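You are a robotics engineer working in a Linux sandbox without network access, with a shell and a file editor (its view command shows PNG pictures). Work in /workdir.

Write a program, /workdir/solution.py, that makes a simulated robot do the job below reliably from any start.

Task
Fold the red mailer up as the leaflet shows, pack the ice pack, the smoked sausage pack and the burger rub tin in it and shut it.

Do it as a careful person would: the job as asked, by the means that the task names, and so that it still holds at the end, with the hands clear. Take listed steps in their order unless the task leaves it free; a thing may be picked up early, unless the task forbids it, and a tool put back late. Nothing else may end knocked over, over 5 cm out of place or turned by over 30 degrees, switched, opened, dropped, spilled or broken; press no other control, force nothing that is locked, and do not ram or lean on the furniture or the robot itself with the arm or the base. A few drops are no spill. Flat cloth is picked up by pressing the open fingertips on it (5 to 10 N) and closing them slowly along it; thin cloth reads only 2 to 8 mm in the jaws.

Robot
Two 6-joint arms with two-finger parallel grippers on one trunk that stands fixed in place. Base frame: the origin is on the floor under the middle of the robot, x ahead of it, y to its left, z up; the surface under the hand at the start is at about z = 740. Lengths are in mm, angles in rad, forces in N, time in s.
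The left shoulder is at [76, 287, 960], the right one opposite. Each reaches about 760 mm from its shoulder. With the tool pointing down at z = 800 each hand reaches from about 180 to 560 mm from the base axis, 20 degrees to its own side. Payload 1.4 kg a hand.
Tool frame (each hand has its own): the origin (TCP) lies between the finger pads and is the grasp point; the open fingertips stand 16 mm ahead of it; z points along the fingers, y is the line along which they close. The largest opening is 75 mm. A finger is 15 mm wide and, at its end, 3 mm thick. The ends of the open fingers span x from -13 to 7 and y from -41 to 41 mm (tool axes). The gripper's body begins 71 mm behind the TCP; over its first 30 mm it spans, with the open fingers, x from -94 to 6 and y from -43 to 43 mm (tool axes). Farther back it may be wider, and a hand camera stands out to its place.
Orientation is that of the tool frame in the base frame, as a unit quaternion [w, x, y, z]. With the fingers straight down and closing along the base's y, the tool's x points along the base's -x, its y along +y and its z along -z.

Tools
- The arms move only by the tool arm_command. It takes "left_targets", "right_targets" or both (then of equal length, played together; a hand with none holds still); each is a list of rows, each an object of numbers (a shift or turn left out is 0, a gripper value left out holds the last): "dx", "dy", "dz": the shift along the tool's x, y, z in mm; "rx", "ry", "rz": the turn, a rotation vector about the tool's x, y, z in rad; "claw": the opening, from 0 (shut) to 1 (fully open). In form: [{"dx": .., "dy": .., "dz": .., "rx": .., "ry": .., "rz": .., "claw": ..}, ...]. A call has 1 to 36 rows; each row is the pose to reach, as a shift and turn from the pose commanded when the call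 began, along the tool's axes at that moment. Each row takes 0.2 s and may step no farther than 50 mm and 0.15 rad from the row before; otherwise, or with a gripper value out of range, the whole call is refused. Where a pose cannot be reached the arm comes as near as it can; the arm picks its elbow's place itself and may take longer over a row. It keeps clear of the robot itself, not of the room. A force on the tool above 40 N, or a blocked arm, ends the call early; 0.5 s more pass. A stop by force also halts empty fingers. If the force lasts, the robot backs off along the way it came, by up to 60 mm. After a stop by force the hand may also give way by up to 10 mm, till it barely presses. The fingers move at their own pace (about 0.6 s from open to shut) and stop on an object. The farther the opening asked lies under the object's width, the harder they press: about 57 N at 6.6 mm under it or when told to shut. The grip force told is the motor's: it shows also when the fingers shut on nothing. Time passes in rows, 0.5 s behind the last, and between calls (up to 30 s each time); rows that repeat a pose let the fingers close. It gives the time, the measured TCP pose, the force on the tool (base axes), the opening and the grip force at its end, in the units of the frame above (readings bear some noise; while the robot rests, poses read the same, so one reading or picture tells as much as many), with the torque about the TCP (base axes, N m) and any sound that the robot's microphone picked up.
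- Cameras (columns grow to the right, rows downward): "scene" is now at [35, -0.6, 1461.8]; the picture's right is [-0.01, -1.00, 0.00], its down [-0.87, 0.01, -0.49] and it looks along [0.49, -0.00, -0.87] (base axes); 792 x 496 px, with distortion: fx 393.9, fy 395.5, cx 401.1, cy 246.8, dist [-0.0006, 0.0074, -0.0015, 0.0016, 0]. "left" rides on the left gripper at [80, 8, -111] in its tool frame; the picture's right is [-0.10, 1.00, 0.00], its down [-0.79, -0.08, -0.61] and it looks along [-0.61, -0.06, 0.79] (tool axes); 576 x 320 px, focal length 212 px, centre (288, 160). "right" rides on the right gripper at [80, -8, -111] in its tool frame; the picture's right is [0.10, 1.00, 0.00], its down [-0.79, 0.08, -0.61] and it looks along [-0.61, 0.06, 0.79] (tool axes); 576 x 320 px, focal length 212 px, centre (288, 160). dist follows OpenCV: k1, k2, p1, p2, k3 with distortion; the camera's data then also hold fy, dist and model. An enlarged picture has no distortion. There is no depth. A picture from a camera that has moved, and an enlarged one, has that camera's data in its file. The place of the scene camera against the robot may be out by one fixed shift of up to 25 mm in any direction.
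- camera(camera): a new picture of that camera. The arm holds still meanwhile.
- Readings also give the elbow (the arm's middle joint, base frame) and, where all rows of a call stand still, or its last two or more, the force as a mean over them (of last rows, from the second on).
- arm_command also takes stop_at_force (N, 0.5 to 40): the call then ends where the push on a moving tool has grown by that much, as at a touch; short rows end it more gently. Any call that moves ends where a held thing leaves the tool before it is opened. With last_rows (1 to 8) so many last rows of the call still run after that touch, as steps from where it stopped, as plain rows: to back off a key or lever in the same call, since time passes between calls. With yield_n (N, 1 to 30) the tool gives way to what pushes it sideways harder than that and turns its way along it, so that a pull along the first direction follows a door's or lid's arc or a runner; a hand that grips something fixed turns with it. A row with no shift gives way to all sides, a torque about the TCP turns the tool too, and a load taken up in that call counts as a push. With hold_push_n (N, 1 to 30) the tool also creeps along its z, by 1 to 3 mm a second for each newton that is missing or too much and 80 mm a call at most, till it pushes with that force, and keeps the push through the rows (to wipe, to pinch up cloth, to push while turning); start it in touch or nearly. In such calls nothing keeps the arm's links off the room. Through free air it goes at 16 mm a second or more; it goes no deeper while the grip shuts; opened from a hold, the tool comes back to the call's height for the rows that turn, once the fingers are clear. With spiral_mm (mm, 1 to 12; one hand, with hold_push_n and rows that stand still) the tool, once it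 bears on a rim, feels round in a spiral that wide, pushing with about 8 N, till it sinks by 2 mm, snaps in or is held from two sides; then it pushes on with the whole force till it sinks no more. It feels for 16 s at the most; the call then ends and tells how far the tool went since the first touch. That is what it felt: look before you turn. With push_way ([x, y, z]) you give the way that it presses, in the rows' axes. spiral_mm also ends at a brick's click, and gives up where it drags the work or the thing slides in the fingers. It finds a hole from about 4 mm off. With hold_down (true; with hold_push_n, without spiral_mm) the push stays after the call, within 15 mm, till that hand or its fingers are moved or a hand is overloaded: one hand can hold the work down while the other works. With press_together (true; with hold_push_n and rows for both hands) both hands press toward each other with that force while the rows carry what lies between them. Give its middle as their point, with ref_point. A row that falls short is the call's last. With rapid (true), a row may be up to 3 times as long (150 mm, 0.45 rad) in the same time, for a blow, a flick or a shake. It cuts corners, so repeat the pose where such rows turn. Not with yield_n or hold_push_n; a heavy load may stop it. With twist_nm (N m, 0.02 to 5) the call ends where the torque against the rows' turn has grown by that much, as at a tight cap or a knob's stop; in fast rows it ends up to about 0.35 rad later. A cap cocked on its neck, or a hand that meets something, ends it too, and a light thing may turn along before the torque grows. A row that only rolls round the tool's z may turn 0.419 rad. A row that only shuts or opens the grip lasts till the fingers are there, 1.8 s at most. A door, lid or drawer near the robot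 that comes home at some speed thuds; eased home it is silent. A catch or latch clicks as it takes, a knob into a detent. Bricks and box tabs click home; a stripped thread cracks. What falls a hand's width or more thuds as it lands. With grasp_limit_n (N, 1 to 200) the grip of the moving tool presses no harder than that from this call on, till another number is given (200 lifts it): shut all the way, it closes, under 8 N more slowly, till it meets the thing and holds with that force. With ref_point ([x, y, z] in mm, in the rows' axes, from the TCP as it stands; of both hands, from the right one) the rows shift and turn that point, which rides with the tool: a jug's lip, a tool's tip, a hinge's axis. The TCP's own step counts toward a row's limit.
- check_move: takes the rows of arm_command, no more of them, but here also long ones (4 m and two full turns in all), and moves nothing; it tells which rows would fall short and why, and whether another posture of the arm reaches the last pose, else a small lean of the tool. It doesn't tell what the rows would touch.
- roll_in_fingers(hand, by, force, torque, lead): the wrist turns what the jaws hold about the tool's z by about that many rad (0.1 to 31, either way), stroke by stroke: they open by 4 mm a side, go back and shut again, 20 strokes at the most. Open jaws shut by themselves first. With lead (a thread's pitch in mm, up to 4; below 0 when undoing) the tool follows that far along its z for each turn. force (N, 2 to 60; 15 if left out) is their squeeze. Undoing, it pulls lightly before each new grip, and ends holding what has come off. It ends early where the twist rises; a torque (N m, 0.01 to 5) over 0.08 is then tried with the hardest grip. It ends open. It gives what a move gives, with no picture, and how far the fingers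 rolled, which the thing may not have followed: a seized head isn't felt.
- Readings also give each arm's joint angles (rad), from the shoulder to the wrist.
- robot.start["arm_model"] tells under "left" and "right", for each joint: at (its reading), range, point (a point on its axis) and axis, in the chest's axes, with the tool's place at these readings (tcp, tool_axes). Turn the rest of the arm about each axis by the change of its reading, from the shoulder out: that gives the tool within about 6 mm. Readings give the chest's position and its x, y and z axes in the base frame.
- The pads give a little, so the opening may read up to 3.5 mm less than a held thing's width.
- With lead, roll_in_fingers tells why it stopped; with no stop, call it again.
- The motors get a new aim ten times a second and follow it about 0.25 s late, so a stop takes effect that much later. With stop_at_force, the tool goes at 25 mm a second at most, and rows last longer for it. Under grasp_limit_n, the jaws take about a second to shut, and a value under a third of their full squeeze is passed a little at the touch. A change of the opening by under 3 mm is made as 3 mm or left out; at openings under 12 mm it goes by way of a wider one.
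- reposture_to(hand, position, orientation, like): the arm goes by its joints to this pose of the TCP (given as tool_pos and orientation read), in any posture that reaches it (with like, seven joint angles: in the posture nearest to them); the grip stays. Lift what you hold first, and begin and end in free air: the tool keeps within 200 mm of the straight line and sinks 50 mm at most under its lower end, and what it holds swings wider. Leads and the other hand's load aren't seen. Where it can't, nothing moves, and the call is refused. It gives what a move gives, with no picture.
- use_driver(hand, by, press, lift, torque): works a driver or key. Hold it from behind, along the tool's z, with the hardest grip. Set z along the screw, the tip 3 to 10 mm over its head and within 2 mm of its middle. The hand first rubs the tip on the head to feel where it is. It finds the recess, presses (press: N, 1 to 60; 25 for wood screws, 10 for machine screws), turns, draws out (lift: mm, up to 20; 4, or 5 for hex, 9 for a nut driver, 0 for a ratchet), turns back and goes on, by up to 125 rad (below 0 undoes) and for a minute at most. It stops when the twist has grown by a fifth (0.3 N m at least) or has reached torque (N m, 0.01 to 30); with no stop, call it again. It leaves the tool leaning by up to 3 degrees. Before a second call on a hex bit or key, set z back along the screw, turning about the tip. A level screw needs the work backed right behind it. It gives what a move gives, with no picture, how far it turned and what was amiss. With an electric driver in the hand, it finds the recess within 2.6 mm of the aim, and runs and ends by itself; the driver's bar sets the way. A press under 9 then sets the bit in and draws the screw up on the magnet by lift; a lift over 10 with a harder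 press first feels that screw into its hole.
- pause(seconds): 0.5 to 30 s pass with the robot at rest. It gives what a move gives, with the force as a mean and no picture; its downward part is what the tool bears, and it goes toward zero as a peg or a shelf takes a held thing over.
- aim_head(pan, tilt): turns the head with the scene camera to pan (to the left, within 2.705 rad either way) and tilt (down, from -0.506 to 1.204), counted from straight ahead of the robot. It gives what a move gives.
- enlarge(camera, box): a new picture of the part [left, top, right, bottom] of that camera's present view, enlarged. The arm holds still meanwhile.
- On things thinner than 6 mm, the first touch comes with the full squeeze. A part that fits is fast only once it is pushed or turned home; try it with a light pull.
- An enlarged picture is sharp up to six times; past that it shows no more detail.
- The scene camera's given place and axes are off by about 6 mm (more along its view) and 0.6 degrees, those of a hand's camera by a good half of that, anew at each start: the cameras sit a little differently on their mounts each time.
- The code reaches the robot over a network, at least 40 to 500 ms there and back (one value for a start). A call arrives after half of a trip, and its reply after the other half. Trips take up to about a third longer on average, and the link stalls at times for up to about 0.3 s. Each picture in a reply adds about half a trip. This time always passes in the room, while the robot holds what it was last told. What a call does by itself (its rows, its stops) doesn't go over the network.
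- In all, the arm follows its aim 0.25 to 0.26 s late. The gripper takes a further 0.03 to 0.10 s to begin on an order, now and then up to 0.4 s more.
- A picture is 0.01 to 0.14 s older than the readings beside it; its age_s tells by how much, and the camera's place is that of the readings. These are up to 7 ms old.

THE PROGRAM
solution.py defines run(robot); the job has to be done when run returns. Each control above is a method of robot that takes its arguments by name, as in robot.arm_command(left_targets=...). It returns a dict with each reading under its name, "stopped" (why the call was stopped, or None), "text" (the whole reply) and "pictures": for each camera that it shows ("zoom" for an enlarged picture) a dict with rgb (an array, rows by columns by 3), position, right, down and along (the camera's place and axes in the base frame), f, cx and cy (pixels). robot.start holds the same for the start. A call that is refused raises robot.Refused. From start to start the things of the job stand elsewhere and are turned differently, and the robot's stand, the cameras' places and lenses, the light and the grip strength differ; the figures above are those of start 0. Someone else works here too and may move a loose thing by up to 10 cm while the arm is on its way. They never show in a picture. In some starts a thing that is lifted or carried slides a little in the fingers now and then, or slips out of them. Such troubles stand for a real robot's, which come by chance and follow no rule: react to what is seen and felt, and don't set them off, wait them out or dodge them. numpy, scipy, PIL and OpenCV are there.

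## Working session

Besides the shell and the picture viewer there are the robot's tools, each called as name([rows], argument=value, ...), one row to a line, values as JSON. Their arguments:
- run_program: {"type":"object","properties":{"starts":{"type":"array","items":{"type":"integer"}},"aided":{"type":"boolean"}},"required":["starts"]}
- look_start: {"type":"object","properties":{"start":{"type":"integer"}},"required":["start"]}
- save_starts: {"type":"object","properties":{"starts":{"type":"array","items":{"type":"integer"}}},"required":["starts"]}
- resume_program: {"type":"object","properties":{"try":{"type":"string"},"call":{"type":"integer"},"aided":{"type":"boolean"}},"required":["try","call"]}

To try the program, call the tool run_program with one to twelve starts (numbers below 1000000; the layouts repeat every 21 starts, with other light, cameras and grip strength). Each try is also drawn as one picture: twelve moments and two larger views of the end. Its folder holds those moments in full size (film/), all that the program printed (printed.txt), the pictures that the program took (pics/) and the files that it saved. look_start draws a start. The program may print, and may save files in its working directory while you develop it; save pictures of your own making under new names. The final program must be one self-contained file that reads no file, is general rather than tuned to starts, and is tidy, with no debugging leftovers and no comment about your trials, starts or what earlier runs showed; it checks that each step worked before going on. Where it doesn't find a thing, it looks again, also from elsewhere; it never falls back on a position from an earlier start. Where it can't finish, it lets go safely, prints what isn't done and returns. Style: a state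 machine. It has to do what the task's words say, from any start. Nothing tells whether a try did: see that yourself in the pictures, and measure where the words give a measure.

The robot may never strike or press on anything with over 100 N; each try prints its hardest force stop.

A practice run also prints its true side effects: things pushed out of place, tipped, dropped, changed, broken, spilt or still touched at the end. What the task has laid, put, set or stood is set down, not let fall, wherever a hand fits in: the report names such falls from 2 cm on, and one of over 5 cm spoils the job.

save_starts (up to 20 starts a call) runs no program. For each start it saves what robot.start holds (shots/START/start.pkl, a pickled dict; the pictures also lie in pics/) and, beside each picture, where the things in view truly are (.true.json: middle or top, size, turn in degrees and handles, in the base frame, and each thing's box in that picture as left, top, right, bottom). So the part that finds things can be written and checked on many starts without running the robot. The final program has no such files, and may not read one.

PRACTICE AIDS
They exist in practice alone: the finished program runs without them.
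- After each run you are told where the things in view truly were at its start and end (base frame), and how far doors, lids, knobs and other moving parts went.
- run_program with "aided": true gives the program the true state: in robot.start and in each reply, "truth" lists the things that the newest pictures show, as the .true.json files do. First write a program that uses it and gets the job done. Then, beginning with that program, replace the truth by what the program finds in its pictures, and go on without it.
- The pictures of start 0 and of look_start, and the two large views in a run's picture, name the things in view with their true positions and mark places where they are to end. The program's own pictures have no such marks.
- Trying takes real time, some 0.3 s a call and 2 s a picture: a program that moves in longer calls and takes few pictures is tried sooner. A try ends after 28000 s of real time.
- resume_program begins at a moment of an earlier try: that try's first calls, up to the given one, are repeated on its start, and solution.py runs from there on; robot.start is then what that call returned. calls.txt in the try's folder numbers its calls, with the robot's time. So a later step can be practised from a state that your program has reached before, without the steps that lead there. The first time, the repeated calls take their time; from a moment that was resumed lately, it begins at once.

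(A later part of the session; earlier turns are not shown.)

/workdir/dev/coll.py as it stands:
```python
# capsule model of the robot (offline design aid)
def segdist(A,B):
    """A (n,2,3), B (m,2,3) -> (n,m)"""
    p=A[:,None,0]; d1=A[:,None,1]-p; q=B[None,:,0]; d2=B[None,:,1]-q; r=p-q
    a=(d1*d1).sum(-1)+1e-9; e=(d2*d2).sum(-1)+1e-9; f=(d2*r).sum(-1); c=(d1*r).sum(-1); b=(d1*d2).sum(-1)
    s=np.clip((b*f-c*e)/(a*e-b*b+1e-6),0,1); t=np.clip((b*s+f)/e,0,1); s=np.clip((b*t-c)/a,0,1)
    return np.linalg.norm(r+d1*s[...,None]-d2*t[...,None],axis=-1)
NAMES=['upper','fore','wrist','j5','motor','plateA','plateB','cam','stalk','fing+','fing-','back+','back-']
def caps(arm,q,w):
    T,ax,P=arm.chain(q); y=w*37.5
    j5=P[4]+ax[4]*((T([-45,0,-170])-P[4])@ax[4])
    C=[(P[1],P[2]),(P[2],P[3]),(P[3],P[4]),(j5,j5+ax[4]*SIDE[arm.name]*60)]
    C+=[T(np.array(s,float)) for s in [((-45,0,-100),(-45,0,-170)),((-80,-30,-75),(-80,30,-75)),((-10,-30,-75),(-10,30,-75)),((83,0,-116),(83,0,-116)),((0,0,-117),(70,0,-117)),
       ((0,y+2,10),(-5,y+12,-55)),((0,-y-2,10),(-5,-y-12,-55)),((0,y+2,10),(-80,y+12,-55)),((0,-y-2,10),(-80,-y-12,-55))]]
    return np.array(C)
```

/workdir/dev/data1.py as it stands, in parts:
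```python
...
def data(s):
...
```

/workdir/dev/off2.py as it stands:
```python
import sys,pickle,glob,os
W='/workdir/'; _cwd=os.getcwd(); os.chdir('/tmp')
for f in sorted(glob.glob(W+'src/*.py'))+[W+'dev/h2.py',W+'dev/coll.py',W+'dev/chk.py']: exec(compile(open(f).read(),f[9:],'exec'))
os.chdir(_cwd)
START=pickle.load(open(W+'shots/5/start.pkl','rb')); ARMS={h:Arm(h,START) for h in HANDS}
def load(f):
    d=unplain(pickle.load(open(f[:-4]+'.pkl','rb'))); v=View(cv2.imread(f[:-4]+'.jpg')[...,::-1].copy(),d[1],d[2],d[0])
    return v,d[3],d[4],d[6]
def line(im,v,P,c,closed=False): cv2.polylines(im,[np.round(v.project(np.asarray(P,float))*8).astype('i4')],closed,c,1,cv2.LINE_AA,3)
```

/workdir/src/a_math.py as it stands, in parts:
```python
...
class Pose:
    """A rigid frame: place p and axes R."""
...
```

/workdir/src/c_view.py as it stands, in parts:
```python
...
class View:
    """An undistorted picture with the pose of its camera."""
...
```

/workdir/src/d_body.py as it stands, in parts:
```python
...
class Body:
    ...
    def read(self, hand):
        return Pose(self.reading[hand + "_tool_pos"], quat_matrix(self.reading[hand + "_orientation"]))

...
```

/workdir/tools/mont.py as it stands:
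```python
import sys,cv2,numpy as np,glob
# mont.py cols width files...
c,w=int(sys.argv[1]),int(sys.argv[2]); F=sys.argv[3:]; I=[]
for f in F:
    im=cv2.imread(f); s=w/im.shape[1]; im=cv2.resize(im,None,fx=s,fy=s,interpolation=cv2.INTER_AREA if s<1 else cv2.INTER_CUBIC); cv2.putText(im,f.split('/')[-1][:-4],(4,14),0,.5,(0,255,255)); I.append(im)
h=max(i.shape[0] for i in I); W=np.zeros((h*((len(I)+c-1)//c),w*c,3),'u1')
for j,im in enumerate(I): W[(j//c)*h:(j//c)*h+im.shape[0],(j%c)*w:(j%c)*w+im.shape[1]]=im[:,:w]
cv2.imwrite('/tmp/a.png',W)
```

run_program(starts=[1,2,3,7,8,11,13,14,16,18], aided=true)

```text
start 1: the program ran to its end; ended at 93 s after 81 calls; force stops 0; side effects: none; picture: runs/057_start1/film.png
truly, at the start (base frame, mm): red mailer middle [455.0, -21.0, 741.0], turned -142.0 degrees; ice pack middle [525.0, -356.0, 749.0], turned 113.0 degrees; red mailer inside top [458.0, -24.0, 743.0], turned -142.0 degrees; smoked sausage pack middle [434.0, 336.0, 749.0], turned -175.0 degrees; burger rub tin middle [376.0, -396.0, 749.0], turned -42.0 degrees; red mailer right inner wall middle [284.0, -154.0, 741.0], turned to 0.0 degrees (shut 90.0, open 0.0); red mailer right wall top middle [313.0, -131.0, 741.0], turned to 0.0 degrees (shut 90.0, open 0.0); red mailer right front ear middle [288.0, -26.0, 741.0], turned to -0.0 degrees (shut 90.0, open 0.0); red mailer right outer wall middle [343.0, -109.0, 741.0], turned to 0.0 degrees (shut 90.0, open 0.0); red mailer front wall middle [394.0, 58.0, 741.0], turned to 0.0 degrees (shut 90.0, open 0.0); red mailer right back ear middle [410.0, -182.0, 741.0], turned to 0.0 degrees (shut 90.0, open 0.0); red mailer right lid wing middle [482.0, -255.0, 741.0], turned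 to 0.0 degrees (shut 90.0, open 0.0); red mailer left front ear middle [501.0, 140.0, 741.0], turned to -0.0 degrees (shut 90.0, open 0.0); red mailer back wall middle [517.0, -101.0, 741.0], turned to -0.0 degrees (shut 90.0, open 0.0); red mailer lid middle [578.0, -179.0, 741.0], turned to 0.0 degrees (shut 90.0, open 0.0); red mailer left outer wall middle [568.0, 66.0, 741.0], turned to 0.0 degrees (shut 90.0, open 0.0)
truly, at the end (base frame, mm): red mailer middle [455.0, -21.0, 741.0], turned -142.0 degrees; ice pack middle [525.0, -356.0, 749.0], turned 113.0 degrees; red mailer inside top [458.0, -24.0, 743.0], turned -142.0 degrees; smoked sausage pack middle [434.0, 336.0, 749.0], turned -175.0 degrees; burger rub tin middle [376.0, -396.0, 749.0], turned -42.0 degrees; red mailer right lid wing middle [482.0, -255.0, 741.0], turned to 0.0 degrees (shut 90.0, open 0.0); red mailer right back ear middle [410.0, -182.0, 741.0], turned to 0.0 degrees (shut 90.0, open 0.0); red mailer right inner wall middle [284.0, -154.0, 741.0], turned to 0.0 degrees (shut 90.0, open 0.0); red mailer right wall top middle [313.0, -131.0, 741.0], turned to 0.0 degrees (shut 90.0, open 0.0)
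truly, parts that move: red mailer right inner wall turns from 90 (shut) to 0 (open) degrees: 0 at the start, 0 to 0 on the way, 0 at the end; red mailer right wall top turns from 90 (shut) to 0 (open) degrees: 0 at the start, 0 to 0 on the way, 0 at the end; red mailer right front ear turns from 90 (shut) to 0 (open) degrees: -0 at the start, -0 to -0 on the way, -0 at the end; red mailer right outer wall turns from 90 (shut) to 0 (open) degrees: 0 at the start, 0 to 0 on the way, 0 at the end; red mailer front wall turns from 90 (shut) to 0 (open) degrees: 0 at the start, 0 to 0 on the way, 0 at the end; red mailer right back ear turns from 90 (shut) to 0 (open) degrees: 0 at the start, 0 to 0 on the way, 0 at the end; red mailer right lid wing turns from 90 (shut) to 0 (open) degrees: 0 at the start, 0 to 0 on the way, 0 at the end; red mailer left front ear turns from 90 (shut) to 0 (open) degrees: -0 at the start, -0 to -0 on the way, -0 at the end

start 2: the program ran to its end; ended at 89 s after 81 calls; force stops 0; side effects: none; picture: runs/057_start2/film.png
truly, at the start (base frame, mm): red mailer middle [369.0, -1.0, 741.0], turned -90.0 degrees; ice pack middle [520.0, -239.0, 749.0], turned 18.0 degrees; red mailer inside top [373.0, -2.0, 743.0], turned -90.0 degrees; smoked sausage pack middle [484.0, 511.0, 749.0], turned -82.0 degrees; burger rub tin middle [242.0, -207.0, 749.0], turned -26.0 degrees; red mailer left front ear middle [270.0, 134.0, 741.0], turned to -0.0 degrees (shut 90.0, open 0.0); red mailer right front ear middle [269.0, -136.0, 741.0], turned to -0.0 degrees (shut 90.0, open 0.0); red mailer left outer wall middle [370.0, 141.0, 741.0], turned to 0.0 degrees (shut 90.0, open 0.0); red mailer right outer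 wall middle [368.0, -144.0, 741.0], turned to 0.0 degrees (shut 90.0, open 0.0); red mailer left wall top middle [370.0, 178.0, 741.0], turned to 0.0 degrees (shut 90.0, open 0.0); red mailer right wall top middle [368.0, -181.0, 741.0], turned to 0.0 degrees (shut 90.0, open 0.0); red mailer right inner wall middle [367.0, -218.0, 741.0], turned to 0.0 degrees (shut 90.0, open 0.0); red mailer left inner wall middle [370.0, 215.0, 741.0], turned to 0.0 degrees (shut 90.0, open 0.0); red mailer front wall middle [269.0, -1.0, 741.0], turned to 0.0 degrees (shut 90.0, open 0.0); red mailer left back ear middle [469.0, 133.0, 741.0], turned to 0.0 degrees (shut 90.0, open 0.0); red mailer right back ear middle [467.0, -137.0, 741.0], turned to 0.0 degrees (shut 90.0, open 0.0)
truly, at the end (base frame, mm): red mailer middle [369.0, -1.0, 741.0], turned -90.0 degrees; ice pack middle [520.0, -239.0, 749.0], turned 18.0 degrees; red mailer inside top [373.0, -2.0, 743.0], turned -90.0 degrees; smoked sausage pack middle [484.0, 511.0, 749.0], turned -82.0 degrees; burger rub tin middle [242.0, -207.0, 749.0], turned -26.0 degrees; red mailer left inner wall middle [370.0, 215.0, 741.0], turned to 0.0 degrees (shut 90.0, open 0.0); red mailer right inner wall middle [367.0, -218.0, 741.0], turned to 0.0 degrees (shut 90.0, open 0.0); red mailer left wall top middle [370.0, 178.0, 741.0], turned to 0.0 degrees (shut 90.0, open 0.0); red mailer right wall top middle [368.0, -181.0, 741.0], turned to 0.0 degrees (shut 90.0, open 0.0); red mailer left front ear middle [270.0, 134.0, 741.0], turned to -0.0 degrees (shut 90.0, open 0.0); red mailer left outer wall middle [370.0, 141.0, 741.0], turned to 0.0 degrees (shut 90.0, open 0.0); leaflet middle [695.0, 462.0, 873.0],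 turned -77.0 degrees
truly, parts that move: red mailer left front ear turns from 90 (shut) to 0 (open) degrees: -0 at the start, -0 to -0 on the way, -0 at the end; red mailer right front ear turns from 90 (shut) to 0 (open) degrees: -0 at the start, -0 to -0 on the way, -0 at the end; red mailer left outer wall turns from 90 (shut) to 0 (open) degrees: 0 at the start, 0 to 0 on the way, 0 at the end; red mailer right outer wall turns from 90 (shut) to 0 (open) degrees: 0 at the start, 0 to 0 on the way, 0 at the end; red mailer left wall top turns from 90 (shut) to 0 (open) degrees: 0 at the start, 0 to 0 on the way, 0 at the end; red mailer right wall top turns from 90 (shut) to 0 (open) degrees: 0 at the start, 0 to 0 on the way, 0 at the end; red mailer right inner wall turns from 90 (shut) to 0 (open) degrees: 0 at the start, 0 to 0 on the way, 0 at the end; red mailer left inner wall turns from 90 (shut) to 0 (open) degrees: 0 at the start, 0 to 0 on the way, 0 at the end

start 3: the program ran to its end; ended at 86 s after 81 calls; force stops 0; side effects: none; picture: runs/057_start3/film.png
truly, at the start (base frame, mm): red mailer middle [285.0, -121.0, 741.0], turned -73.0 degrees; ice pack middle [461.0, -546.0, 749.0], turned 50.0 degrees; red mailer inside top [289.0, -120.0, 743.0], turned -73.0 degrees; smoked sausage pack middle [372.0, 247.0, 749.0], turned 142.0 degrees; burger rub tin middle [575.0, -335.0, 749.0], turned 138.0 degrees; red mailer left outer wall middle [243.0, 15.0, 741.0], turned to 0.0 degrees (shut 90.0, open 0.0); red mailer right inner wall middle [349.0, -328.0, 741.0], turned to 0.0 degrees (shut 90.0, open 0.0); red mailer left wall top middle [231.0, 51.0, 741.0], turned to 0.0 degrees (shut 90.0, open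 0.0); red mailer left back ear middle [339.0, 38.0, 741.0], turned to 0.0 degrees (shut 90.0, open 0.0); red mailer right wall top middle [338.0, -293.0, 741.0], turned to 0.0 degrees (shut 90.0, open 0.0); red mailer right front ear middle [230.0, -279.0, 741.0], turned to -0.0 degrees (shut 90.0, open 0.0); red mailer right outer wall middle [327.0, -257.0, 741.0], turned to 0.0 degrees (shut 90.0, open 0.0); red mailer left inner wall middle [220.0, 86.0, 741.0], turned to 0.0 degrees (shut 90.0, open 0.0); red mailer back wall middle [381.0, -91.0, 741.0], turned to -0.0 degrees (shut 90.0, open 0.0); red mailer left lid wing middle [440.0, 56.0, 741.0], turned to 0.0 degrees (shut 90.0, open 0.0); red mailer right back ear middle [420.0, -220.0, 741.0], turned to 0.0 degrees (shut 90.0, open 0.0)
truly, at the end (base frame, mm): red mailer middle [285.0, -121.0, 741.0], turned -73.0 degrees; ice pack middle [461.0, -546.0, 749.0], turned 50.0 degrees; red mailer inside top [289.0, -120.0, 743.0], turned -73.0 degrees; smoked sausage pack middle [372.0, 247.0, 749.0], turned 142.0 degrees; burger rub tin middle [575.0, -335.0, 749.0], turned 138.0 degrees; red mailer right inner wall middle [349.0, -328.0, 741.0], turned to 0.0 degrees (shut 90.0, open 0.0); red mailer right wall top middle [338.0, -293.0, 741.0], turned to 0.0 degrees (shut 90.0, open 0.0); red mailer right front ear middle [230.0, -279.0, 741.0], turned to -0.0 degrees (shut 90.0, open 0.0); red mailer right outer wall middle [327.0, -257.0, 741.0], turned to 0.0 degrees (shut 90.0, open 0.0); red mailer right back ear middle [420.0, -220.0, 741.0], turned to 0.0 degrees (shut 90.0, open 0.0); red mailer front wall middle [189.0, -151.0, 741.0], turned to 0.0 degrees (shut 90.0, open 0.0)
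truly, parts that move: red mailer left outer wall turns from 90 (shut) to 0 (open) degrees: 0 at the start, 0 to 0 on the way, 0 at the end; red mailer right inner wall turns from 90 (shut) to 0 (open) degrees: 0 at the start, 0 to 0 on the way, 0 at the end; red mailer left wall top turns from 90 (shut) to 0 (open) degrees: 0 at the start, 0 to 0 on the way, 0 at the end; red mailer left back ear turns from 90 (shut) to 0 (open) degrees: 0 at the start, 0 to 0 on the way, 0 at the end; red mailer right wall top turns from 90 (shut) to 0 (open) degrees: 0 at the start, 0 to 0 on the way, 0 at the end; red mailer right front ear turns from 90 (shut) to 0 (open) degrees: -0 at the start, -0 to -0 on the way, -0 at the end; red mailer right outer wall turns from 90 (shut) to 0 (open) degrees: 0 at the start, 0 to 0 on the way, 0 at the end; red mailer left inner wall turns from 90 (shut) to 0 (open) degrees: 0 at the start, 0 to 0 on the way, 0 at the end

start 7: the program ran to its end; ended at 102 s after 81 calls; force stops 0; side effects: none; picture: runs/057_start7/film.png
truly, at the start (base frame, mm): red mailer middle [395.0, 51.0, 741.0], turned -86.0 degrees; ice pack middle [435.0, -265.0, 749.0], turned 174.0 degrees; red mailer inside top [399.0, 51.0, 743.0], turned -86.0 degrees; smoked sausage pack middle [345.0, 481.0, 749.0], turned 136.0 degrees; burger rub tin middle [295.0, -374.0, 749.0], turned 124.0 degrees; red mailer left outer wall middle [385.0, 193.0, 741.0], turned to 0.0 degrees (shut 90.0, open 0.0); red mailer right front ear middle [305.0, -90.0, 741.0], turned to -0.0 degrees (shut 90.0, open 0.0); red mailer left wall top middle [382.0, 231.0, 741.0], turned to 0.0 degrees (shut 90.0, open 0.0); red mailer left front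 ear middle [286.0, 179.0, 741.0], turned to -0.0 degrees (shut 90.0, open 0.0); red mailer left inner wall middle [379.0, 267.0, 741.0], turned to 0.0 degrees (shut 90.0, open 0.0); red mailer right wall top middle [407.0, -128.0, 741.0], turned to 0.0 degrees (shut 90.0, open 0.0); red mailer right inner wall middle [410.0, -165.0, 741.0], turned to 0.0 degrees (shut 90.0, open 0.0); red mailer right outer wall middle [405.0, -91.0, 741.0], turned to 0.0 degrees (shut 90.0, open 0.0); red mailer left back ear middle [484.0, 193.0, 741.0], turned to 0.0 degrees (shut 90.0, open 0.0); red mailer front wall middle [295.0, 44.0, 741.0], turned to 0.0 degrees (shut 90.0, open 0.0); red mailer back wall middle [495.0, 58.0, 741.0], turned to -0.0 degrees (shut 90.0, open 0.0)
truly, at the end (base frame, mm): red mailer middle [395.0, 51.0, 741.0], turned -86.0 degrees; ice pack middle [435.0, -265.0, 749.0], turned 174.0 degrees; red mailer inside top [399.0, 51.0, 743.0], turned -86.0 degrees; smoked sausage pack middle [345.0, 481.0, 749.0], turned 136.0 degrees; burger rub tin middle [295.0, -374.0, 749.0], turned 124.0 degrees; red mailer left inner wall middle [379.0, 267.0, 741.0], turned to 0.0 degrees (shut 90.0, open 0.0); leaflet middle [620.0, 483.0, 873.0], turned -107.0 degrees; red mailer left wall top middle [382.0, 231.0, 741.0], turned to 0.0 degrees (shut 90.0, open 0.0); red mailer left front ear middle [286.0, 179.0, 741.0], turned to -0.0 degrees (shut 90.0, open 0.0); red mailer left outer wall middle [385.0, 193.0, 741.0], turned to 0.0 degrees (shut 90.0, open 0.0); red mailer right inner wall middle [410.0, -165.0, 741.0], turned to 0.0 degrees (shut 90.0, open 0.0)
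truly, parts that move: red mailer left outer wall turns from 90 (shut) to 0 (open) degrees: 0 at the start, 0 to 0 on the way, 0 at the end; red mailer right front ear turns from 90 (shut) to 0 (open) degrees: -0 at the start, -0 to -0 on the way, -0 at the end; red mailer left wall top turns from 90 (shut) to 0 (open) degrees: 0 at the start, 0 to 0 on the way, 0 at the end; red mailer left front ear turns from 90 (shut) to 0 (open) degrees: -0 at the start, -0 to -0 on the way, -0 at the end; red mailer left inner wall turns from 90 (shut) to 0 (open) degrees: 0 at the start, 0 to 0 on the way, 0 at the end; red mailer right wall top turns from 90 (shut) to 0 (open) degrees: 0 at the start, 0 to 0 on the way, 0 at the end; red mailer right inner wall turns from 90 (shut) to 0 (open) degrees: 0 at the start, 0 to 0 on the way, 0 at the end; red mailer right outer wall turns from 90 (shut) to 0 (open) degrees: 0 at the start, 0 to 0 on the way, 0 at the end

start 8: the program ran to its end; ended at 97 s after 81 calls; force stops 0; side effects: none; picture: runs/057_start8/film.png
truly, at the start (base frame, mm): red mailer middle [308.0, 8.0, 741.0], turned -82.0 degrees; ice pack middle [498.0, -438.0, 749.0], turned 142.0 degrees; red mailer inside top [312.0, 8.0, 743.0], turned -82.0 degrees; smoked sausage pack middle [370.0, 338.0, 749.0], turned 155.0 degrees; burger rub tin middle [463.0, -264.0, 749.0], turned -174.0 degrees; red mailer right wall top middle [331.0, -170.0, 741.0], turned to 0.0 degrees (shut 90.0, open 0.0); red mailer right inner wall middle [336.0, -207.0, 741.0], turned to 0.0 degrees (shut 90.0, open 0.0); red mailer right outer wall middle [326.0, -133.0, 741.0], turned to 0.0 degrees (shut 90.0, open 0.0); red mailer right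 back ear middle [424.0, -113.0, 741.0], turned to 0.0 degrees (shut 90.0, open 0.0); red mailer right front ear middle [227.0, -139.0, 741.0], turned to -0.0 degrees (shut 90.0, open 0.0); red mailer front wall middle [208.0, -5.0, 741.0], turned to 0.0 degrees (shut 90.0, open 0.0); red mailer left outer wall middle [289.0, 149.0, 741.0], turned to 0.0 degrees (shut 90.0, open 0.0); red mailer left front ear middle [192.0, 129.0, 741.0], turned to -0.0 degrees (shut 90.0, open 0.0); red mailer left wall top middle [284.0, 186.0, 741.0], turned to 0.0 degrees (shut 90.0, open 0.0); red mailer back wall middle [408.0, 21.0, 741.0], turned to -0.0 degrees (shut 90.0, open 0.0); red mailer left back ear middle [388.0, 155.0, 741.0], turned to 0.0 degrees (shut 90.0, open 0.0)
truly, at the end (base frame, mm): red mailer middle [308.0, 8.0, 741.0], turned -82.0 degrees; ice pack middle [498.0, -438.0, 749.0], turned 142.0 degrees; red mailer inside top [312.0, 8.0, 743.0], turned -82.0 degrees; smoked sausage pack middle [370.0, 338.0, 749.0], turned 155.0 degrees; burger rub tin middle [463.0, -264.0, 749.0], turned -174.0 degrees; red mailer left inner wall middle [279.0, 223.0, 741.0], turned to 0.0 degrees (shut 90.0, open 0.0); red mailer right inner wall middle [336.0, -207.0, 741.0], turned to 0.0 degrees (shut 90.0, open 0.0); red mailer left wall top middle [284.0, 186.0, 741.0], turned to 0.0 degrees (shut 90.0, open 0.0); red mailer right wall top middle [331.0, -170.0, 741.0], turned to 0.0 degrees (shut 90.0, open 0.0); red mailer right front ear middle [227.0, -139.0, 741.0], turned to -0.0 degrees (shut 90.0, open 0.0); red mailer left outer wall middle [289.0, 149.0, 741.0], turned to 0.0 degrees (shut 90.0, open 0.0)
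truly, parts that move: red mailer right wall top turns from 90 (shut) to 0 (open) degrees: 0 at the start, 0 to 0 on the way, 0 at the end; red mailer right inner wall turns from 90 (shut) to 0 (open) degrees: 0 at the start, 0 to 0 on the way, 0 at the end; red mailer right outer wall turns from 90 (shut) to 0 (open) degrees: 0 at the start, 0 to 0 on the way, 0 at the end; red mailer right back ear turns from 90 (shut) to 0 (open) degrees: 0 at the start, 0 to 0 on the way, 0 at the end; red mailer right front ear turns from 90 (shut) to 0 (open) degrees: -0 at the start, -0 to -0 on the way, -0 at the end; red mailer front wall turns from 90 (shut) to 0 (open) degrees: 0 at the start, 0 to 0 on the way, 0 at the end; red mailer left outer wall turns from 90 (shut) to 0 (open) degrees: 0 at the start, 0 to 0 on the way, 0 at the end; red mailer left front ear turns from 90 (shut) to 0 (open) degrees: -0 at the start, -0 to -0 on the way, -0 at the end

start 11: the program ran to its end; ended at 110 s after 81 calls; force stops 0; side effects: none; picture: runs/057_start11/film.png
truly, at the start (base frame, mm): red mailer middle [384.0, -2.0, 741.0], turned -78.0 degrees; ice pack middle [530.0, -354.0, 749.0], turned -103.0 degrees; red mailer inside top [388.0, -1.0, 743.0], turned -78.0 degrees; smoked sausage pack middle [536.0, 336.0, 749.0], turned -41.0 degrees; burger rub tin middle [406.0, -364.0, 749.0], turned 103.0 degrees; red mailer right front ear middle [316.0, -155.0, 741.0], turned to -0.0 degrees (shut 90.0, open 0.0); red mailer right wall top middle [423.0, -178.0, 741.0], turned to 0.0 degrees (shut 90.0, open 0.0); red mailer right inner wall middle [431.0, -214.0, 741.0], turned to 0.0 degrees (shut 90.0, open 0.0); red mailer right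 outer wall middle [415.0, -141.0, 741.0], turned to 0.0 degrees (shut 90.0, open 0.0); red mailer front wall middle [286.0, -24.0, 741.0], turned to 0.0 degrees (shut 90.0, open 0.0); red mailer right back ear middle [510.0, -113.0, 741.0], turned to 0.0 degrees (shut 90.0, open 0.0); red mailer back wall middle [483.0, 20.0, 741.0], turned to -0.0 degrees (shut 90.0, open 0.0); red mailer left inner wall middle [338.0, 209.0, 741.0], turned to 0.0 degrees (shut 90.0, open 0.0); red mailer right lid wing middle [607.0, -79.0, 741.0], turned to 0.0 degrees (shut 90.0, open 0.0); red mailer left wall top middle [346.0, 173.0, 741.0], turned to 0.0 degrees (shut 90.0, open 0.0); red mailer left front ear middle [258.0, 108.0, 741.0], turned to -0.0 degrees (shut 90.0, open 0.0)
truly, at the end (base frame, mm): red mailer middle [384.0, -2.0, 741.0], turned -78.0 degrees; ice pack middle [530.0, -354.0, 749.0], turned -103.0 degrees; red mailer inside top [388.0, -1.0, 743.0], turned -78.0 degrees; smoked sausage pack middle [536.0, 336.0, 749.0], turned -41.0 degrees; burger rub tin middle [406.0, -364.0, 749.0], turned 103.0 degrees; red mailer left inner wall middle [338.0, 209.0, 741.0], turned to 0.0 degrees (shut 90.0, open 0.0); red mailer right inner wall middle [431.0, -214.0, 741.0], turned to 0.0 degrees (shut 90.0, open 0.0); red mailer right front ear middle [316.0, -155.0, 741.0], turned to -0.0 degrees (shut 90.0, open 0.0); red mailer left wall top middle [346.0, 173.0, 741.0], turned to 0.0 degrees (shut 90.0, open 0.0); red mailer right wall top middle [423.0, -178.0, 741.0], turned to 0.0 degrees (shut 90.0, open 0.0)
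truly, parts that move: red mailer right front ear turns from 90 (shut) to 0 (open) degrees: -0 at the start, -0 to -0 on the way, -0 at the end; red mailer right wall top turns from 90 (shut) to 0 (open) degrees: 0 at the start, 0 to 0 on the way, 0 at the end; red mailer right inner wall turns from 90 (shut) to 0 (open) degrees: 0 at the start, 0 to 0 on the way, 0 at the end; red mailer right outer wall turns from 90 (shut) to 0 (open) degrees: 0 at the start, 0 to 0 on the way, 0 at the end; red mailer front wall turns from 90 (shut) to 0 (open) degrees: 0 at the start, 0 to 0 on the way, 0 at the end; red mailer right back ear turns from 90 (shut) to 0 (open) degrees: 0 at the start, 0 to 0 on the way, 0 at the end; red mailer back wall turns from 90 (shut) to 0 (open) degrees: -0 at the start, -0 to -0 on the way, -0 at the end; red mailer left inner wall turns from 90 (shut) to 0 (open) degrees: 0 at the start, 0 to 0 on the way, 0 at the end

start 13: the program ran to its end; ended at 94 s after 81 calls; force stops 0; side effects: none; picture: runs/057_start13/film.png
truly, at the start (base frame, mm): red mailer middle [410.0, -80.0, 741.0], turned -82.0 degrees; ice pack middle [637.0, -331.0, 749.0], turned -68.0 degrees; red mailer inside top [414.0, -79.0, 743.0], turned -82.0 degrees; smoked sausage pack middle [450.0, 380.0, 749.0], turned -35.0 degrees; burger rub tin middle [344.0, -413.0, 749.0], turned -50.0 degrees; red mailer right front ear middle [331.0, -227.0, 741.0], turned to -0.0 degrees (shut 90.0, open 0.0); red mailer right outer wall middle [430.0, -221.0, 741.0], turned to 0.0 degrees (shut 90.0, open 0.0); red mailer right wall top middle [435.0, -258.0, 741.0], turned to 0.0 degrees (shut 90.0, open 0.0); red mailer front wall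 middle [311.0, -94.0, 741.0], turned to 0.0 degrees (shut 90.0, open 0.0); red mailer right inner wall middle [440.0, -294.0, 741.0], turned to 0.0 degrees (shut 90.0, open 0.0); red mailer left front ear middle [293.0, 40.0, 741.0], turned to -0.0 degrees (shut 90.0, open 0.0); red mailer left outer wall middle [390.0, 61.0, 741.0], turned to 0.0 degrees (shut 90.0, open 0.0); red mailer left wall top middle [384.0, 98.0, 741.0], turned to 0.0 degrees (shut 90.0, open 0.0); red mailer left inner wall middle [379.0, 135.0, 741.0], turned to 0.0 degrees (shut 90.0, open 0.0); red mailer right back ear middle [527.0, -199.0, 741.0], turned to 0.0 degrees (shut 90.0, open 0.0); red mailer back wall middle [510.0, -66.0, 741.0], turned to -0.0 degrees (shut 90.0, open 0.0)
truly, at the end (base frame, mm): red mailer middle [410.0, -80.0, 741.0], turned -82.0 degrees; ice pack middle [637.0, -331.0, 749.0], turned -68.0 degrees; red mailer inside top [414.0, -79.0, 743.0], turned -82.0 degrees; smoked sausage pack middle [450.0, 380.0, 749.0], turned -35.0 degrees; burger rub tin middle [344.0, -413.0, 749.0], turned -50.0 degrees; red mailer right inner wall middle [440.0, -294.0, 741.0], turned to 0.0 degrees (shut 90.0, open 0.0); red mailer right front ear middle [331.0, -227.0, 741.0], turned to -0.0 degrees (shut 90.0, open 0.0); red mailer right wall top middle [435.0, -258.0, 741.0], turned to 0.0 degrees (shut 90.0, open 0.0); red mailer right outer wall middle [430.0, -221.0, 741.0], turned to 0.0 degrees (shut 90.0, open 0.0)
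truly, parts that move: red mailer right front ear turns from 90 (shut) to 0 (open) degrees: -0 at the start, -0 to -0 on the way, -0 at the end; red mailer right outer wall turns from 90 (shut) to 0 (open) degrees: 0 at the start, 0 to 0 on the way, 0 at the end; red mailer right wall top turns from 90 (shut) to 0 (open) degrees: 0 at the start, 0 to 0 on the way, 0 at the end; red mailer front wall turns from 90 (shut) to 0 (open) degrees: 0 at the start, 0 to 0 on the way, 0 at the end; red mailer right inner wall turns from 90 (shut) to 0 (open) degrees: 0 at the start, 0 to 0 on the way, 0 at the end; red mailer left front ear turns from 90 (shut) to 0 (open) degrees: -0 at the start, -0 to -0 on the way, -0 at the end; red mailer left outer wall turns from 90 (shut) to 0 (open) degrees: 0 at the start, 0 to 0 on the way, 0 at the end; red mailer left wall top turns from 90 (shut) to 0 (open) degrees: 0 at the start, 0 to 0 on the way, 0 at the end

start 14: the program ran to its end; ended at 88 s after 81 calls; force stops 0; side effects: none; picture: runs/057_start14/film.png
truly, at the start (base frame, mm): red mailer middle [314.0, -102.0, 741.0], turned -95.0 degrees; ice pack middle [457.0, -376.0, 749.0], turned 85.0 degrees; red mailer inside top [318.0, -102.0, 743.0], turned -95.0 degrees; smoked sausage pack middle [297.0, 343.0, 749.0], turned 31.0 degrees; burger rub tin middle [332.0, -420.0, 749.0], turned 142.0 degrees; red mailer left front ear middle [227.0, 41.0, 741.0], turned to -0.0 degrees (shut 90.0, open 0.0); red mailer left outer wall middle [326.0, 40.0, 741.0], turned to 0.0 degrees (shut 90.0, open 0.0); red mailer right back ear middle [401.0, -245.0, 741.0], turned to 0.0 degrees (shut 90.0, open 0.0); red mailer right wall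 top middle [298.0, -281.0, 741.0], turned to 0.0 degrees (shut 90.0, open 0.0); red mailer right inner wall middle [295.0, -318.0, 741.0], turned to 0.0 degrees (shut 90.0, open 0.0); red mailer left wall top middle [330.0, 77.0, 741.0], turned to 0.0 degrees (shut 90.0, open 0.0); red mailer right outer wall middle [301.0, -244.0, 741.0], turned to 0.0 degrees (shut 90.0, open 0.0); red mailer left inner wall middle [333.0, 114.0, 741.0], turned to 0.0 degrees (shut 90.0, open 0.0); red mailer front wall middle [214.0, -93.0, 741.0], turned to 0.0 degrees (shut 90.0, open 0.0); red mailer right lid wing middle [503.0, -242.0, 741.0], turned to 0.0 degrees (shut 90.0, open 0.0); red mailer left back ear middle [425.0, 24.0, 741.0], turned to 0.0 degrees (shut 90.0, open 0.0)
truly, at the end (base frame, mm): red mailer middle [314.0, -102.0, 741.0], turned -95.0 degrees; ice pack middle [457.0, -376.0, 749.0], turned 85.0 degrees; red mailer inside top [318.0, -102.0, 743.0], turned -95.0 degrees; smoked sausage pack middle [297.0, 343.0, 749.0], turned 31.0 degrees; burger rub tin middle [332.0, -420.0, 749.0], turned 142.0 degrees; red mailer right inner wall middle [295.0, -318.0, 741.0], turned to 0.0 degrees (shut 90.0, open 0.0); red mailer right wall top middle [298.0, -281.0, 741.0], turned to 0.0 degrees (shut 90.0, open 0.0); red mailer right outer wall middle [301.0, -244.0, 741.0], turned to 0.0 degrees (shut 90.0, open 0.0); red mailer right back ear middle [401.0, -245.0, 741.0], turned to 0.0 degrees (shut 90.0, open 0.0); red mailer right front ear middle [203.0, -228.0, 741.0], turned to -0.0 degrees (shut 90.0, open 0.0); leaflet middle [626.0, 395.0, 873.0], turned -105.0 degrees; red mailer right lid wing middle [503.0, -242.0, 741.0], turned to 0.0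 degrees (shut 90.0, open 0.0)
truly, parts that move: red mailer left front ear turns from 90 (shut) to 0 (open) degrees: -0 at the start, -0 to -0 on the way, -0 at the end; red mailer left outer wall turns from 90 (shut) to 0 (open) degrees: 0 at the start, 0 to 0 on the way, 0 at the end; red mailer right back ear turns from 90 (shut) to 0 (open) degrees: 0 at the start, 0 to 0 on the way, 0 at the end; red mailer right wall top turns from 90 (shut) to 0 (open) degrees: 0 at the start, 0 to 0 on the way, 0 at the end; red mailer right inner wall turns from 90 (shut) to 0 (open) degrees: 0 at the start, 0 to 0 on the way, 0 at the end; red mailer left wall top turns from 90 (shut) to 0 (open) degrees: 0 at the start, 0 to 0 on the way, 0 at the end; red mailer right outer wall turns from 90 (shut) to 0 (open) degrees: 0 at the start, 0 to 0 on the way, 0 at the end; red mailer left inner wall turns from 90 (shut) to 0 (open) degrees: 0 at the start, 0 to 0 on the way, 0 at the end

start 16: the program ran to its end; ended at 108 s after 81 calls; force stops 0; side effects: none; picture: runs/057_start16/film.png
truly, at the start (base frame, mm): red mailer middle [414.0, 54.0, 741.0], turned -93.0 degrees; ice pack middle [555.0, -271.0, 749.0], turned 11.0 degrees; red mailer inside top [418.0, 53.0, 743.0], turned -93.0 degrees; smoked sausage pack middle [272.0, 424.0, 749.0], turned -116.0 degrees; burger rub tin middle [403.0, -375.0, 749.0], turned 122.0 degrees; red mailer left outer wall middle [422.0, 196.0, 741.0], turned to 0.0 degrees (shut 90.0, open 0.0); red mailer left wall top middle [425.0, 233.0, 741.0], turned to 0.0 degrees (shut 90.0, open 0.0); red mailer left front ear middle [323.0, 194.0, 741.0], turned to -0.0 degrees (shut 90.0, open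 0.0); red mailer left inner wall middle [427.0, 270.0, 741.0], turned to 0.0 degrees (shut 90.0, open 0.0); red mailer left back ear middle [521.0, 182.0, 741.0], turned to 0.0 degrees (shut 90.0, open 0.0); red mailer front wall middle [314.0, 60.0, 741.0], turned to 0.0 degrees (shut 90.0, open 0.0); red mailer back wall middle [514.0, 48.0, 741.0], turned to -0.0 degrees (shut 90.0, open 0.0); red mailer right front ear middle [307.0, -75.0, 741.0], turned to -0.0 degrees (shut 90.0, open 0.0); red mailer right inner wall middle [401.0, -163.0, 741.0], turned to 0.0 degrees (shut 90.0, open 0.0); red mailer right wall top middle [403.0, -126.0, 741.0], turned to 0.0 degrees (shut 90.0, open 0.0); red mailer right outer wall middle [405.0, -89.0, 741.0], turned to 0.0 degrees (shut 90.0, open 0.0)
truly, at the end (base frame, mm): red mailer middle [414.0, 54.0, 741.0], turned -93.0 degrees; ice pack middle [555.0, -271.0, 749.0], turned 11.0 degrees; red mailer inside top [418.0, 53.0, 743.0], turned -93.0 degrees; smoked sausage pack middle [272.0, 424.0, 749.0], turned -116.0 degrees; burger rub tin middle [403.0, -375.0, 749.0], turned 122.0 degrees; red mailer left inner wall middle [427.0, 270.0, 741.0], turned to 0.0 degrees (shut 90.0, open 0.0); red mailer left front ear middle [323.0, 194.0, 741.0], turned to -0.0 degrees (shut 90.0, open 0.0); red mailer left wall top middle [425.0, 233.0, 741.0], turned to 0.0 degrees (shut 90.0, open 0.0); red mailer left outer wall middle [422.0, 196.0, 741.0], turned to 0.0 degrees (shut 90.0, open 0.0)
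truly, parts that move: red mailer left outer wall turns from 90 (shut) to 0 (open) degrees: 0 at the start, 0 to 0 on the way, 0 at the end; red mailer left wall top turns from 90 (shut) to 0 (open) degrees: 0 at the start, 0 to 0 on the way, 0 at the end; red mailer left front ear turns from 90 (shut) to 0 (open) degrees: -0 at the start, -0 to -0 on the way, -0 at the end; red mailer left inner wall turns from 90 (shut) to 0 (open) degrees: 0 at the start, 0 to 0 on the way, 0 at the end; red mailer left back ear turns from 90 (shut) to 0 (open) degrees: 0 at the start, 0 to 0 on the way, 0 at the end; red mailer front wall turns from 90 (shut) to 0 (open) degrees: 0 at the start, 0 to 0 on the way, 0 at the end; red mailer back wall turns from 90 (shut) to 0 (open) degrees: -0 at the start, -0 to -0 on the way, -0 at the end; red mailer right front ear turns from 90 (shut) to 0 (open) degrees: -0 at the start, -0 to -0 on the way, -0 at the end

start 18: the program ran to its end; ended at 92 s after 81 calls; force stops 0; side effects: none; picture: runs/057_start18/film.png
truly, at the start (base frame, mm): red mailer middle [384.0, -9.0, 741.0], turned -173.0 degrees; ice pack middle [459.0, -394.0, 749.0], turned 22.0 degrees; red mailer inside top [385.0, -13.0, 743.0], turned -173.0 degrees; smoked sausage pack middle [357.0, 254.0, 749.0], turned -47.0 degrees; burger rub tin middle [296.0, -414.0, 749.0], turned 127.0 degrees; red mailer right lid wing middle [288.0, -224.0, 741.0], turned to 0.0 degrees (shut 90.0, open 0.0); red mailer lid middle [410.0, -207.0, 741.0], turned to 0.0 degrees (shut 90.0, open 0.0); red mailer right front ear middle [238.0, 72.0, 741.0], turned to -0.0 degrees (shut 90.0, open 0.0); red mailer right outer wall middle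 [243.0, -27.0, 741.0], turned to -0.0 degrees (shut 90.0, open 0.0); red mailer right back ear middle [263.0, -125.0, 741.0], turned to 0.0 degrees (shut 90.0, open 0.0); red mailer right wall top middle [206.0, -32.0, 741.0], turned to -0.0 degrees (shut 90.0, open 0.0); red mailer tuck flap middle [422.0, -302.0, 741.0], turned to -0.0 degrees (shut 90.0, open 0.0); red mailer back wall middle [397.0, -109.0, 741.0], turned to -0.0 degrees (shut 90.0, open 0.0); red mailer right inner wall middle [169.0, -37.0, 741.0], turned to -0.0 degrees (shut 90.0, open 0.0); red mailer front wall middle [372.0, 90.0, 741.0], turned to 0.0 degrees (shut 90.0, open 0.0); red mailer left lid wing middle [532.0, -192.0, 741.0], turned to 0.0 degrees (shut 90.0, open 0.0)
truly, at the end (base frame, mm): red mailer middle [384.0, -9.0, 741.0], turned -173.0 degrees; ice pack middle [459.0, -394.0, 749.0], turned 22.0 degrees; red mailer inside top [385.0, -13.0, 743.0], turned -173.0 degrees; smoked sausage pack middle [357.0, 254.0, 749.0], turned -47.0 degrees; burger rub tin middle [296.0, -414.0, 749.0], turned 127.0 degrees; red mailer tuck flap middle [422.0, -302.0, 741.0], turned to -0.0 degrees (shut 90.0, open 0.0); red mailer right lid wing middle [288.0, -224.0, 741.0], turned to 0.0 degrees (shut 90.0, open 0.0); leaflet middle [590.0, 462.0, 873.0], turned -83.0 degrees; red mailer lid middle [410.0, -207.0, 741.0], turned to 0.0 degrees (shut 90.0, open 0.0); red mailer right back ear middle [263.0, -125.0, 741.0], turned to 0.0 degrees (shut 90.0, open 0.0)
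truly, parts that move: red mailer right lid wing turns from 90 (shut) to 0 (open) degrees: 0 at the start, 0 to 0 on the way, 0 at the end; red mailer lid turns from 90 (shut) to 0 (open) degrees: 0 at the start, 0 to 0 on the way, 0 at the end; red mailer right front ear turns from 90 (shut) to 0 (open) degrees: -0 at the start, -0 to -0 on the way, -0 at the end; red mailer right outer wall turns from 90 (shut) to 0 (open) degrees: -0 at the start, -0 to -0 on the way, -0 at the end; red mailer right back ear turns from 90 (shut) to 0 (open) degrees: 0 at the start, 0 to 0 on the way, 0 at the end; red mailer right wall top turns from 90 (shut) to 0 (open) degrees: -0 at the start, -0 to -0 on the way, -0 at the end; red mailer tuck flap turns from 90 (shut) to 0 (open) degrees: -0 at the start, -0 to -0 on the way, -0 at the end; red mailer back wall turns from 90 (shut) to 0 (open) degrees: -0 at the start, -0 to -0 on the way, -0 at the end
```

```bash
cd /workdir; for d in runs/057_*; do echo $d; grep -v == $d/log.txt | cut -c1-130; done; cat > dev/d1.py <<'E'
exec(open('/workdir/dev/off2.py').read())
def unpk(t): return View(cv2.imdecode(t[0],1),t[1],t[2],Pose(t[3],t[4]))
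def datas():
    for f in sorted(glob.glob(W+'runs/*/data.pkl')): yield int(f.split('start')[1].split('/')[0]),pickle.load(open(f,'rb'))
E
python3 - <<'E'
exec(open('/workdir/dev/d1.py').read())
F=[]
for s,D in datas():
    v=unpk(D['whole']); cv2.imwrite('/tmp/w%02d.png'%s,v.rgb[...,::-1]); F.append('/tmp/w%02d.png'%s)
    print(s,D['T'].get('leaflet'))
os.system('python3 /workdir/tools/mont.py 3 660 '+' '.join(sorted(F)[:9]))
E
```

```text
runs/057_start1
blank [435.7 -31.9 740. ] -52.7 0.92 311 ['left front ear', 'back wall', 'lid', 'left outer wall', 'tuck flap']
left [244, 214, 124, 179, 281, 176, 132, 140, 223, 249, 168] @455,-21,741,-52 t0 ice@525,-356,749,113 t0 smo@434,336,749,-175 t0 b
right [205, 167, 78, 106, 202, 176, 171, 157, 216, 146, 151] 
runs/057_start11
blank [378.8  -9.7 740. ] 12.3 0.90 315 ['left inner wall', 'right lid wing', 'left wall top', 'left front ear', 'left outer wall'
left [273, 194, 87, 130, 233, 183, 159, 95, 260, 196, 165] @384,-2,741,12 t0 ice@530,-354,749,-103 t0 smo@536,336,749,-41 t0 bur@4
right [251, 191, 88, 147, 214, 159, 155, 138, 207, 208, 188] 
runs/057_start13
blank [417.6 -94.4 740. ] 8.1 0.92 312 ['left inner wall', 'right back ear', 'back wall', 'right lid wing', 'lid']
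left [260, 217, 130, 170, 269, 173, 144, 160, 245, 223, 173] @410,-80,741,8 t0 ice@637,-331,749,-68 t0 smo@450,380,749,-35 t0 bur@
right [212, 159, 79, 114, 217, 155, 203, 62, 217, 182, 131] 
runs/057_start14
blank [299.3 -96.4 740. ] -5.1 0.91 265 ['right front ear', 'back wall', 'lid', 'tuck flap', 'leaflet']
left [253, 200, 124, 204, 181, 147, 96, 132, 206, 201, 155] @314,-102,741,-5 t0 ice@457,-376,749,85 t0 smo@297,343,749,31 t0 bur@3
right [206, 150, 56, 98, 170, 100, 153, 102, 177, 160, 149] 
runs/057_start16
blank [429.2  72.7 740. ] -3.3 0.92 299 ['right wall top', 'right outer wall', 'right back ear', 'right lid wing', 'leaflet']
left [226, 161, 83, 123, 229, 167, 207, 69, 236, 202, 138] @414,54,741,-3 t0 ice@555,-271,749,11 t0 smo@272,424,749,-116 t0 bur@40
right [277, 201, 117, 168, 260, 194, 143, 146, 249, 223, 185] 
runs/057_start18
blank [386.8 -24.  740. ] -83.0 0.86 282 ['right inner wall', 'front wall', 'left lid wing', 'left back ear', 'leaflet']
left [238, 197, 114, 166, 212, 148, 104, 118, 160, 206, 137] @384,-9,741,-83 t0 ice@459,-394,749,22 t0 smo@357,254,749,-47 t0 bur@
right [223, 163, 55, 95, 175, 173, 170, 96, 158, 165, 179] 
runs/057_start2
blank [364.4  11.5 740. ] 0.2 0.93 307 ['left back ear', 'right back ear', 'back wall', 'right lid wing', 'lid']
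left [252, 193, 80, 133, 223, 172, 152, 108, 209, 187, 204] @369,-1,741,0 t0 ice@520,-239,749,18 t0 smo@484,511,749,-82 t0 bur@242
right [268, 211, 91, 147, 228, 173, 149, 114, 203, 195, 208] 
runs/057_start3
blank [ 271.7 -139.9  740. ] 16.9 0.83 240 ['left lid wing', 'right back ear', 'front wall', 'right lid wing', 'lid']
left [233, 164, 140, 180, 191, 146, 80, 118, 194, 205, 104] @285,-121,741,17 t0 ice@461,-546,749,50 t0 smo@372,247,749,142 t0 bur@
right [186, 122, 55, 89, 150, 111, 144, 106, 166, 145, 90] 
runs/057_start7
blank [407.5  40.7 740. ] 3.9 0.92 307 ['front wall', 'back wall', 'right back ear', 'right lid wing', 'leaflet']
left [231, 162, 82, 128, 228, 183, 184, 81, 254, 200, 143] @395,51,741,4 t0 ice@435,-265,749,174 t0 smo@345,481,749,136 t0 bur@295
right [265, 225, 103, 161, 237, 182, 140, 157, 236, 206, 183] 
runs/057_start8
blank [314.4   1.5 740. ] 7.6 0.88 255 ['back wall', 'left back ear', 'right lid wing', 'lid', 'left inner wall']
left [260, 162, 75, 130, 197, 163, 133, 120, 171, 195, 182] @308,8,741,8 t0 ice@498,-438,749,142 t0 smo@370,338,749,155 t0 bur@463
right [275, 195, 89, 139, 190, 168, 135, 128, 190, 185, 184] 
1 None
11 None
13 None
14 {'name': 'leaflet', 'centre': [626.0, 395.0, 873.0], 'size': [420.0, 193.0, 265.0], 'yaw': -105.0, 'tilt': 0, 'foot_top_z': [740.0, 1005.0]}
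16 {'name': 'leaflet', 'centre': [673.0, 453.0, 873.0], 'size': [420.0, 193.0, 265.0], 'yaw': -73.0, 'tilt': 0, 'foot_top_z': [740.0, 1005.0]}
18 {'name': 'leaflet', 'centre': [590.0, 462.0, 873.0], 'size': [420.0, 193.0, 265.0], 'yaw': -83.0, 'tilt': 0, 'foot_top_z': [740.0, 1005.0]}
2 {'name': 'leaflet', 'centre': [695.0, 462.0, 873.0], 'size': [420.0, 193.0, 265.0], 'yaw': -77.0, 'tilt': 0, 'foot_top_z': [740.0, 1005.0]}
3 None
7 {'name': 'leaflet', 'centre': [620.0, 483.0, 873.0], 'size': [420.0, 193.0, 265.0], 'yaw': -107.0, 'tilt': 0, 'foot_top_z': [740.0, 1005.0]}
8 {'name': 'leaflet', 'centre': [688.0, 397.0, 873.0], 'size': [420.0, 193.0, 265.0], 'yaw': -102.0, 'tilt': 0, 'foot_top_z': [740.0, 1005.0]}
```

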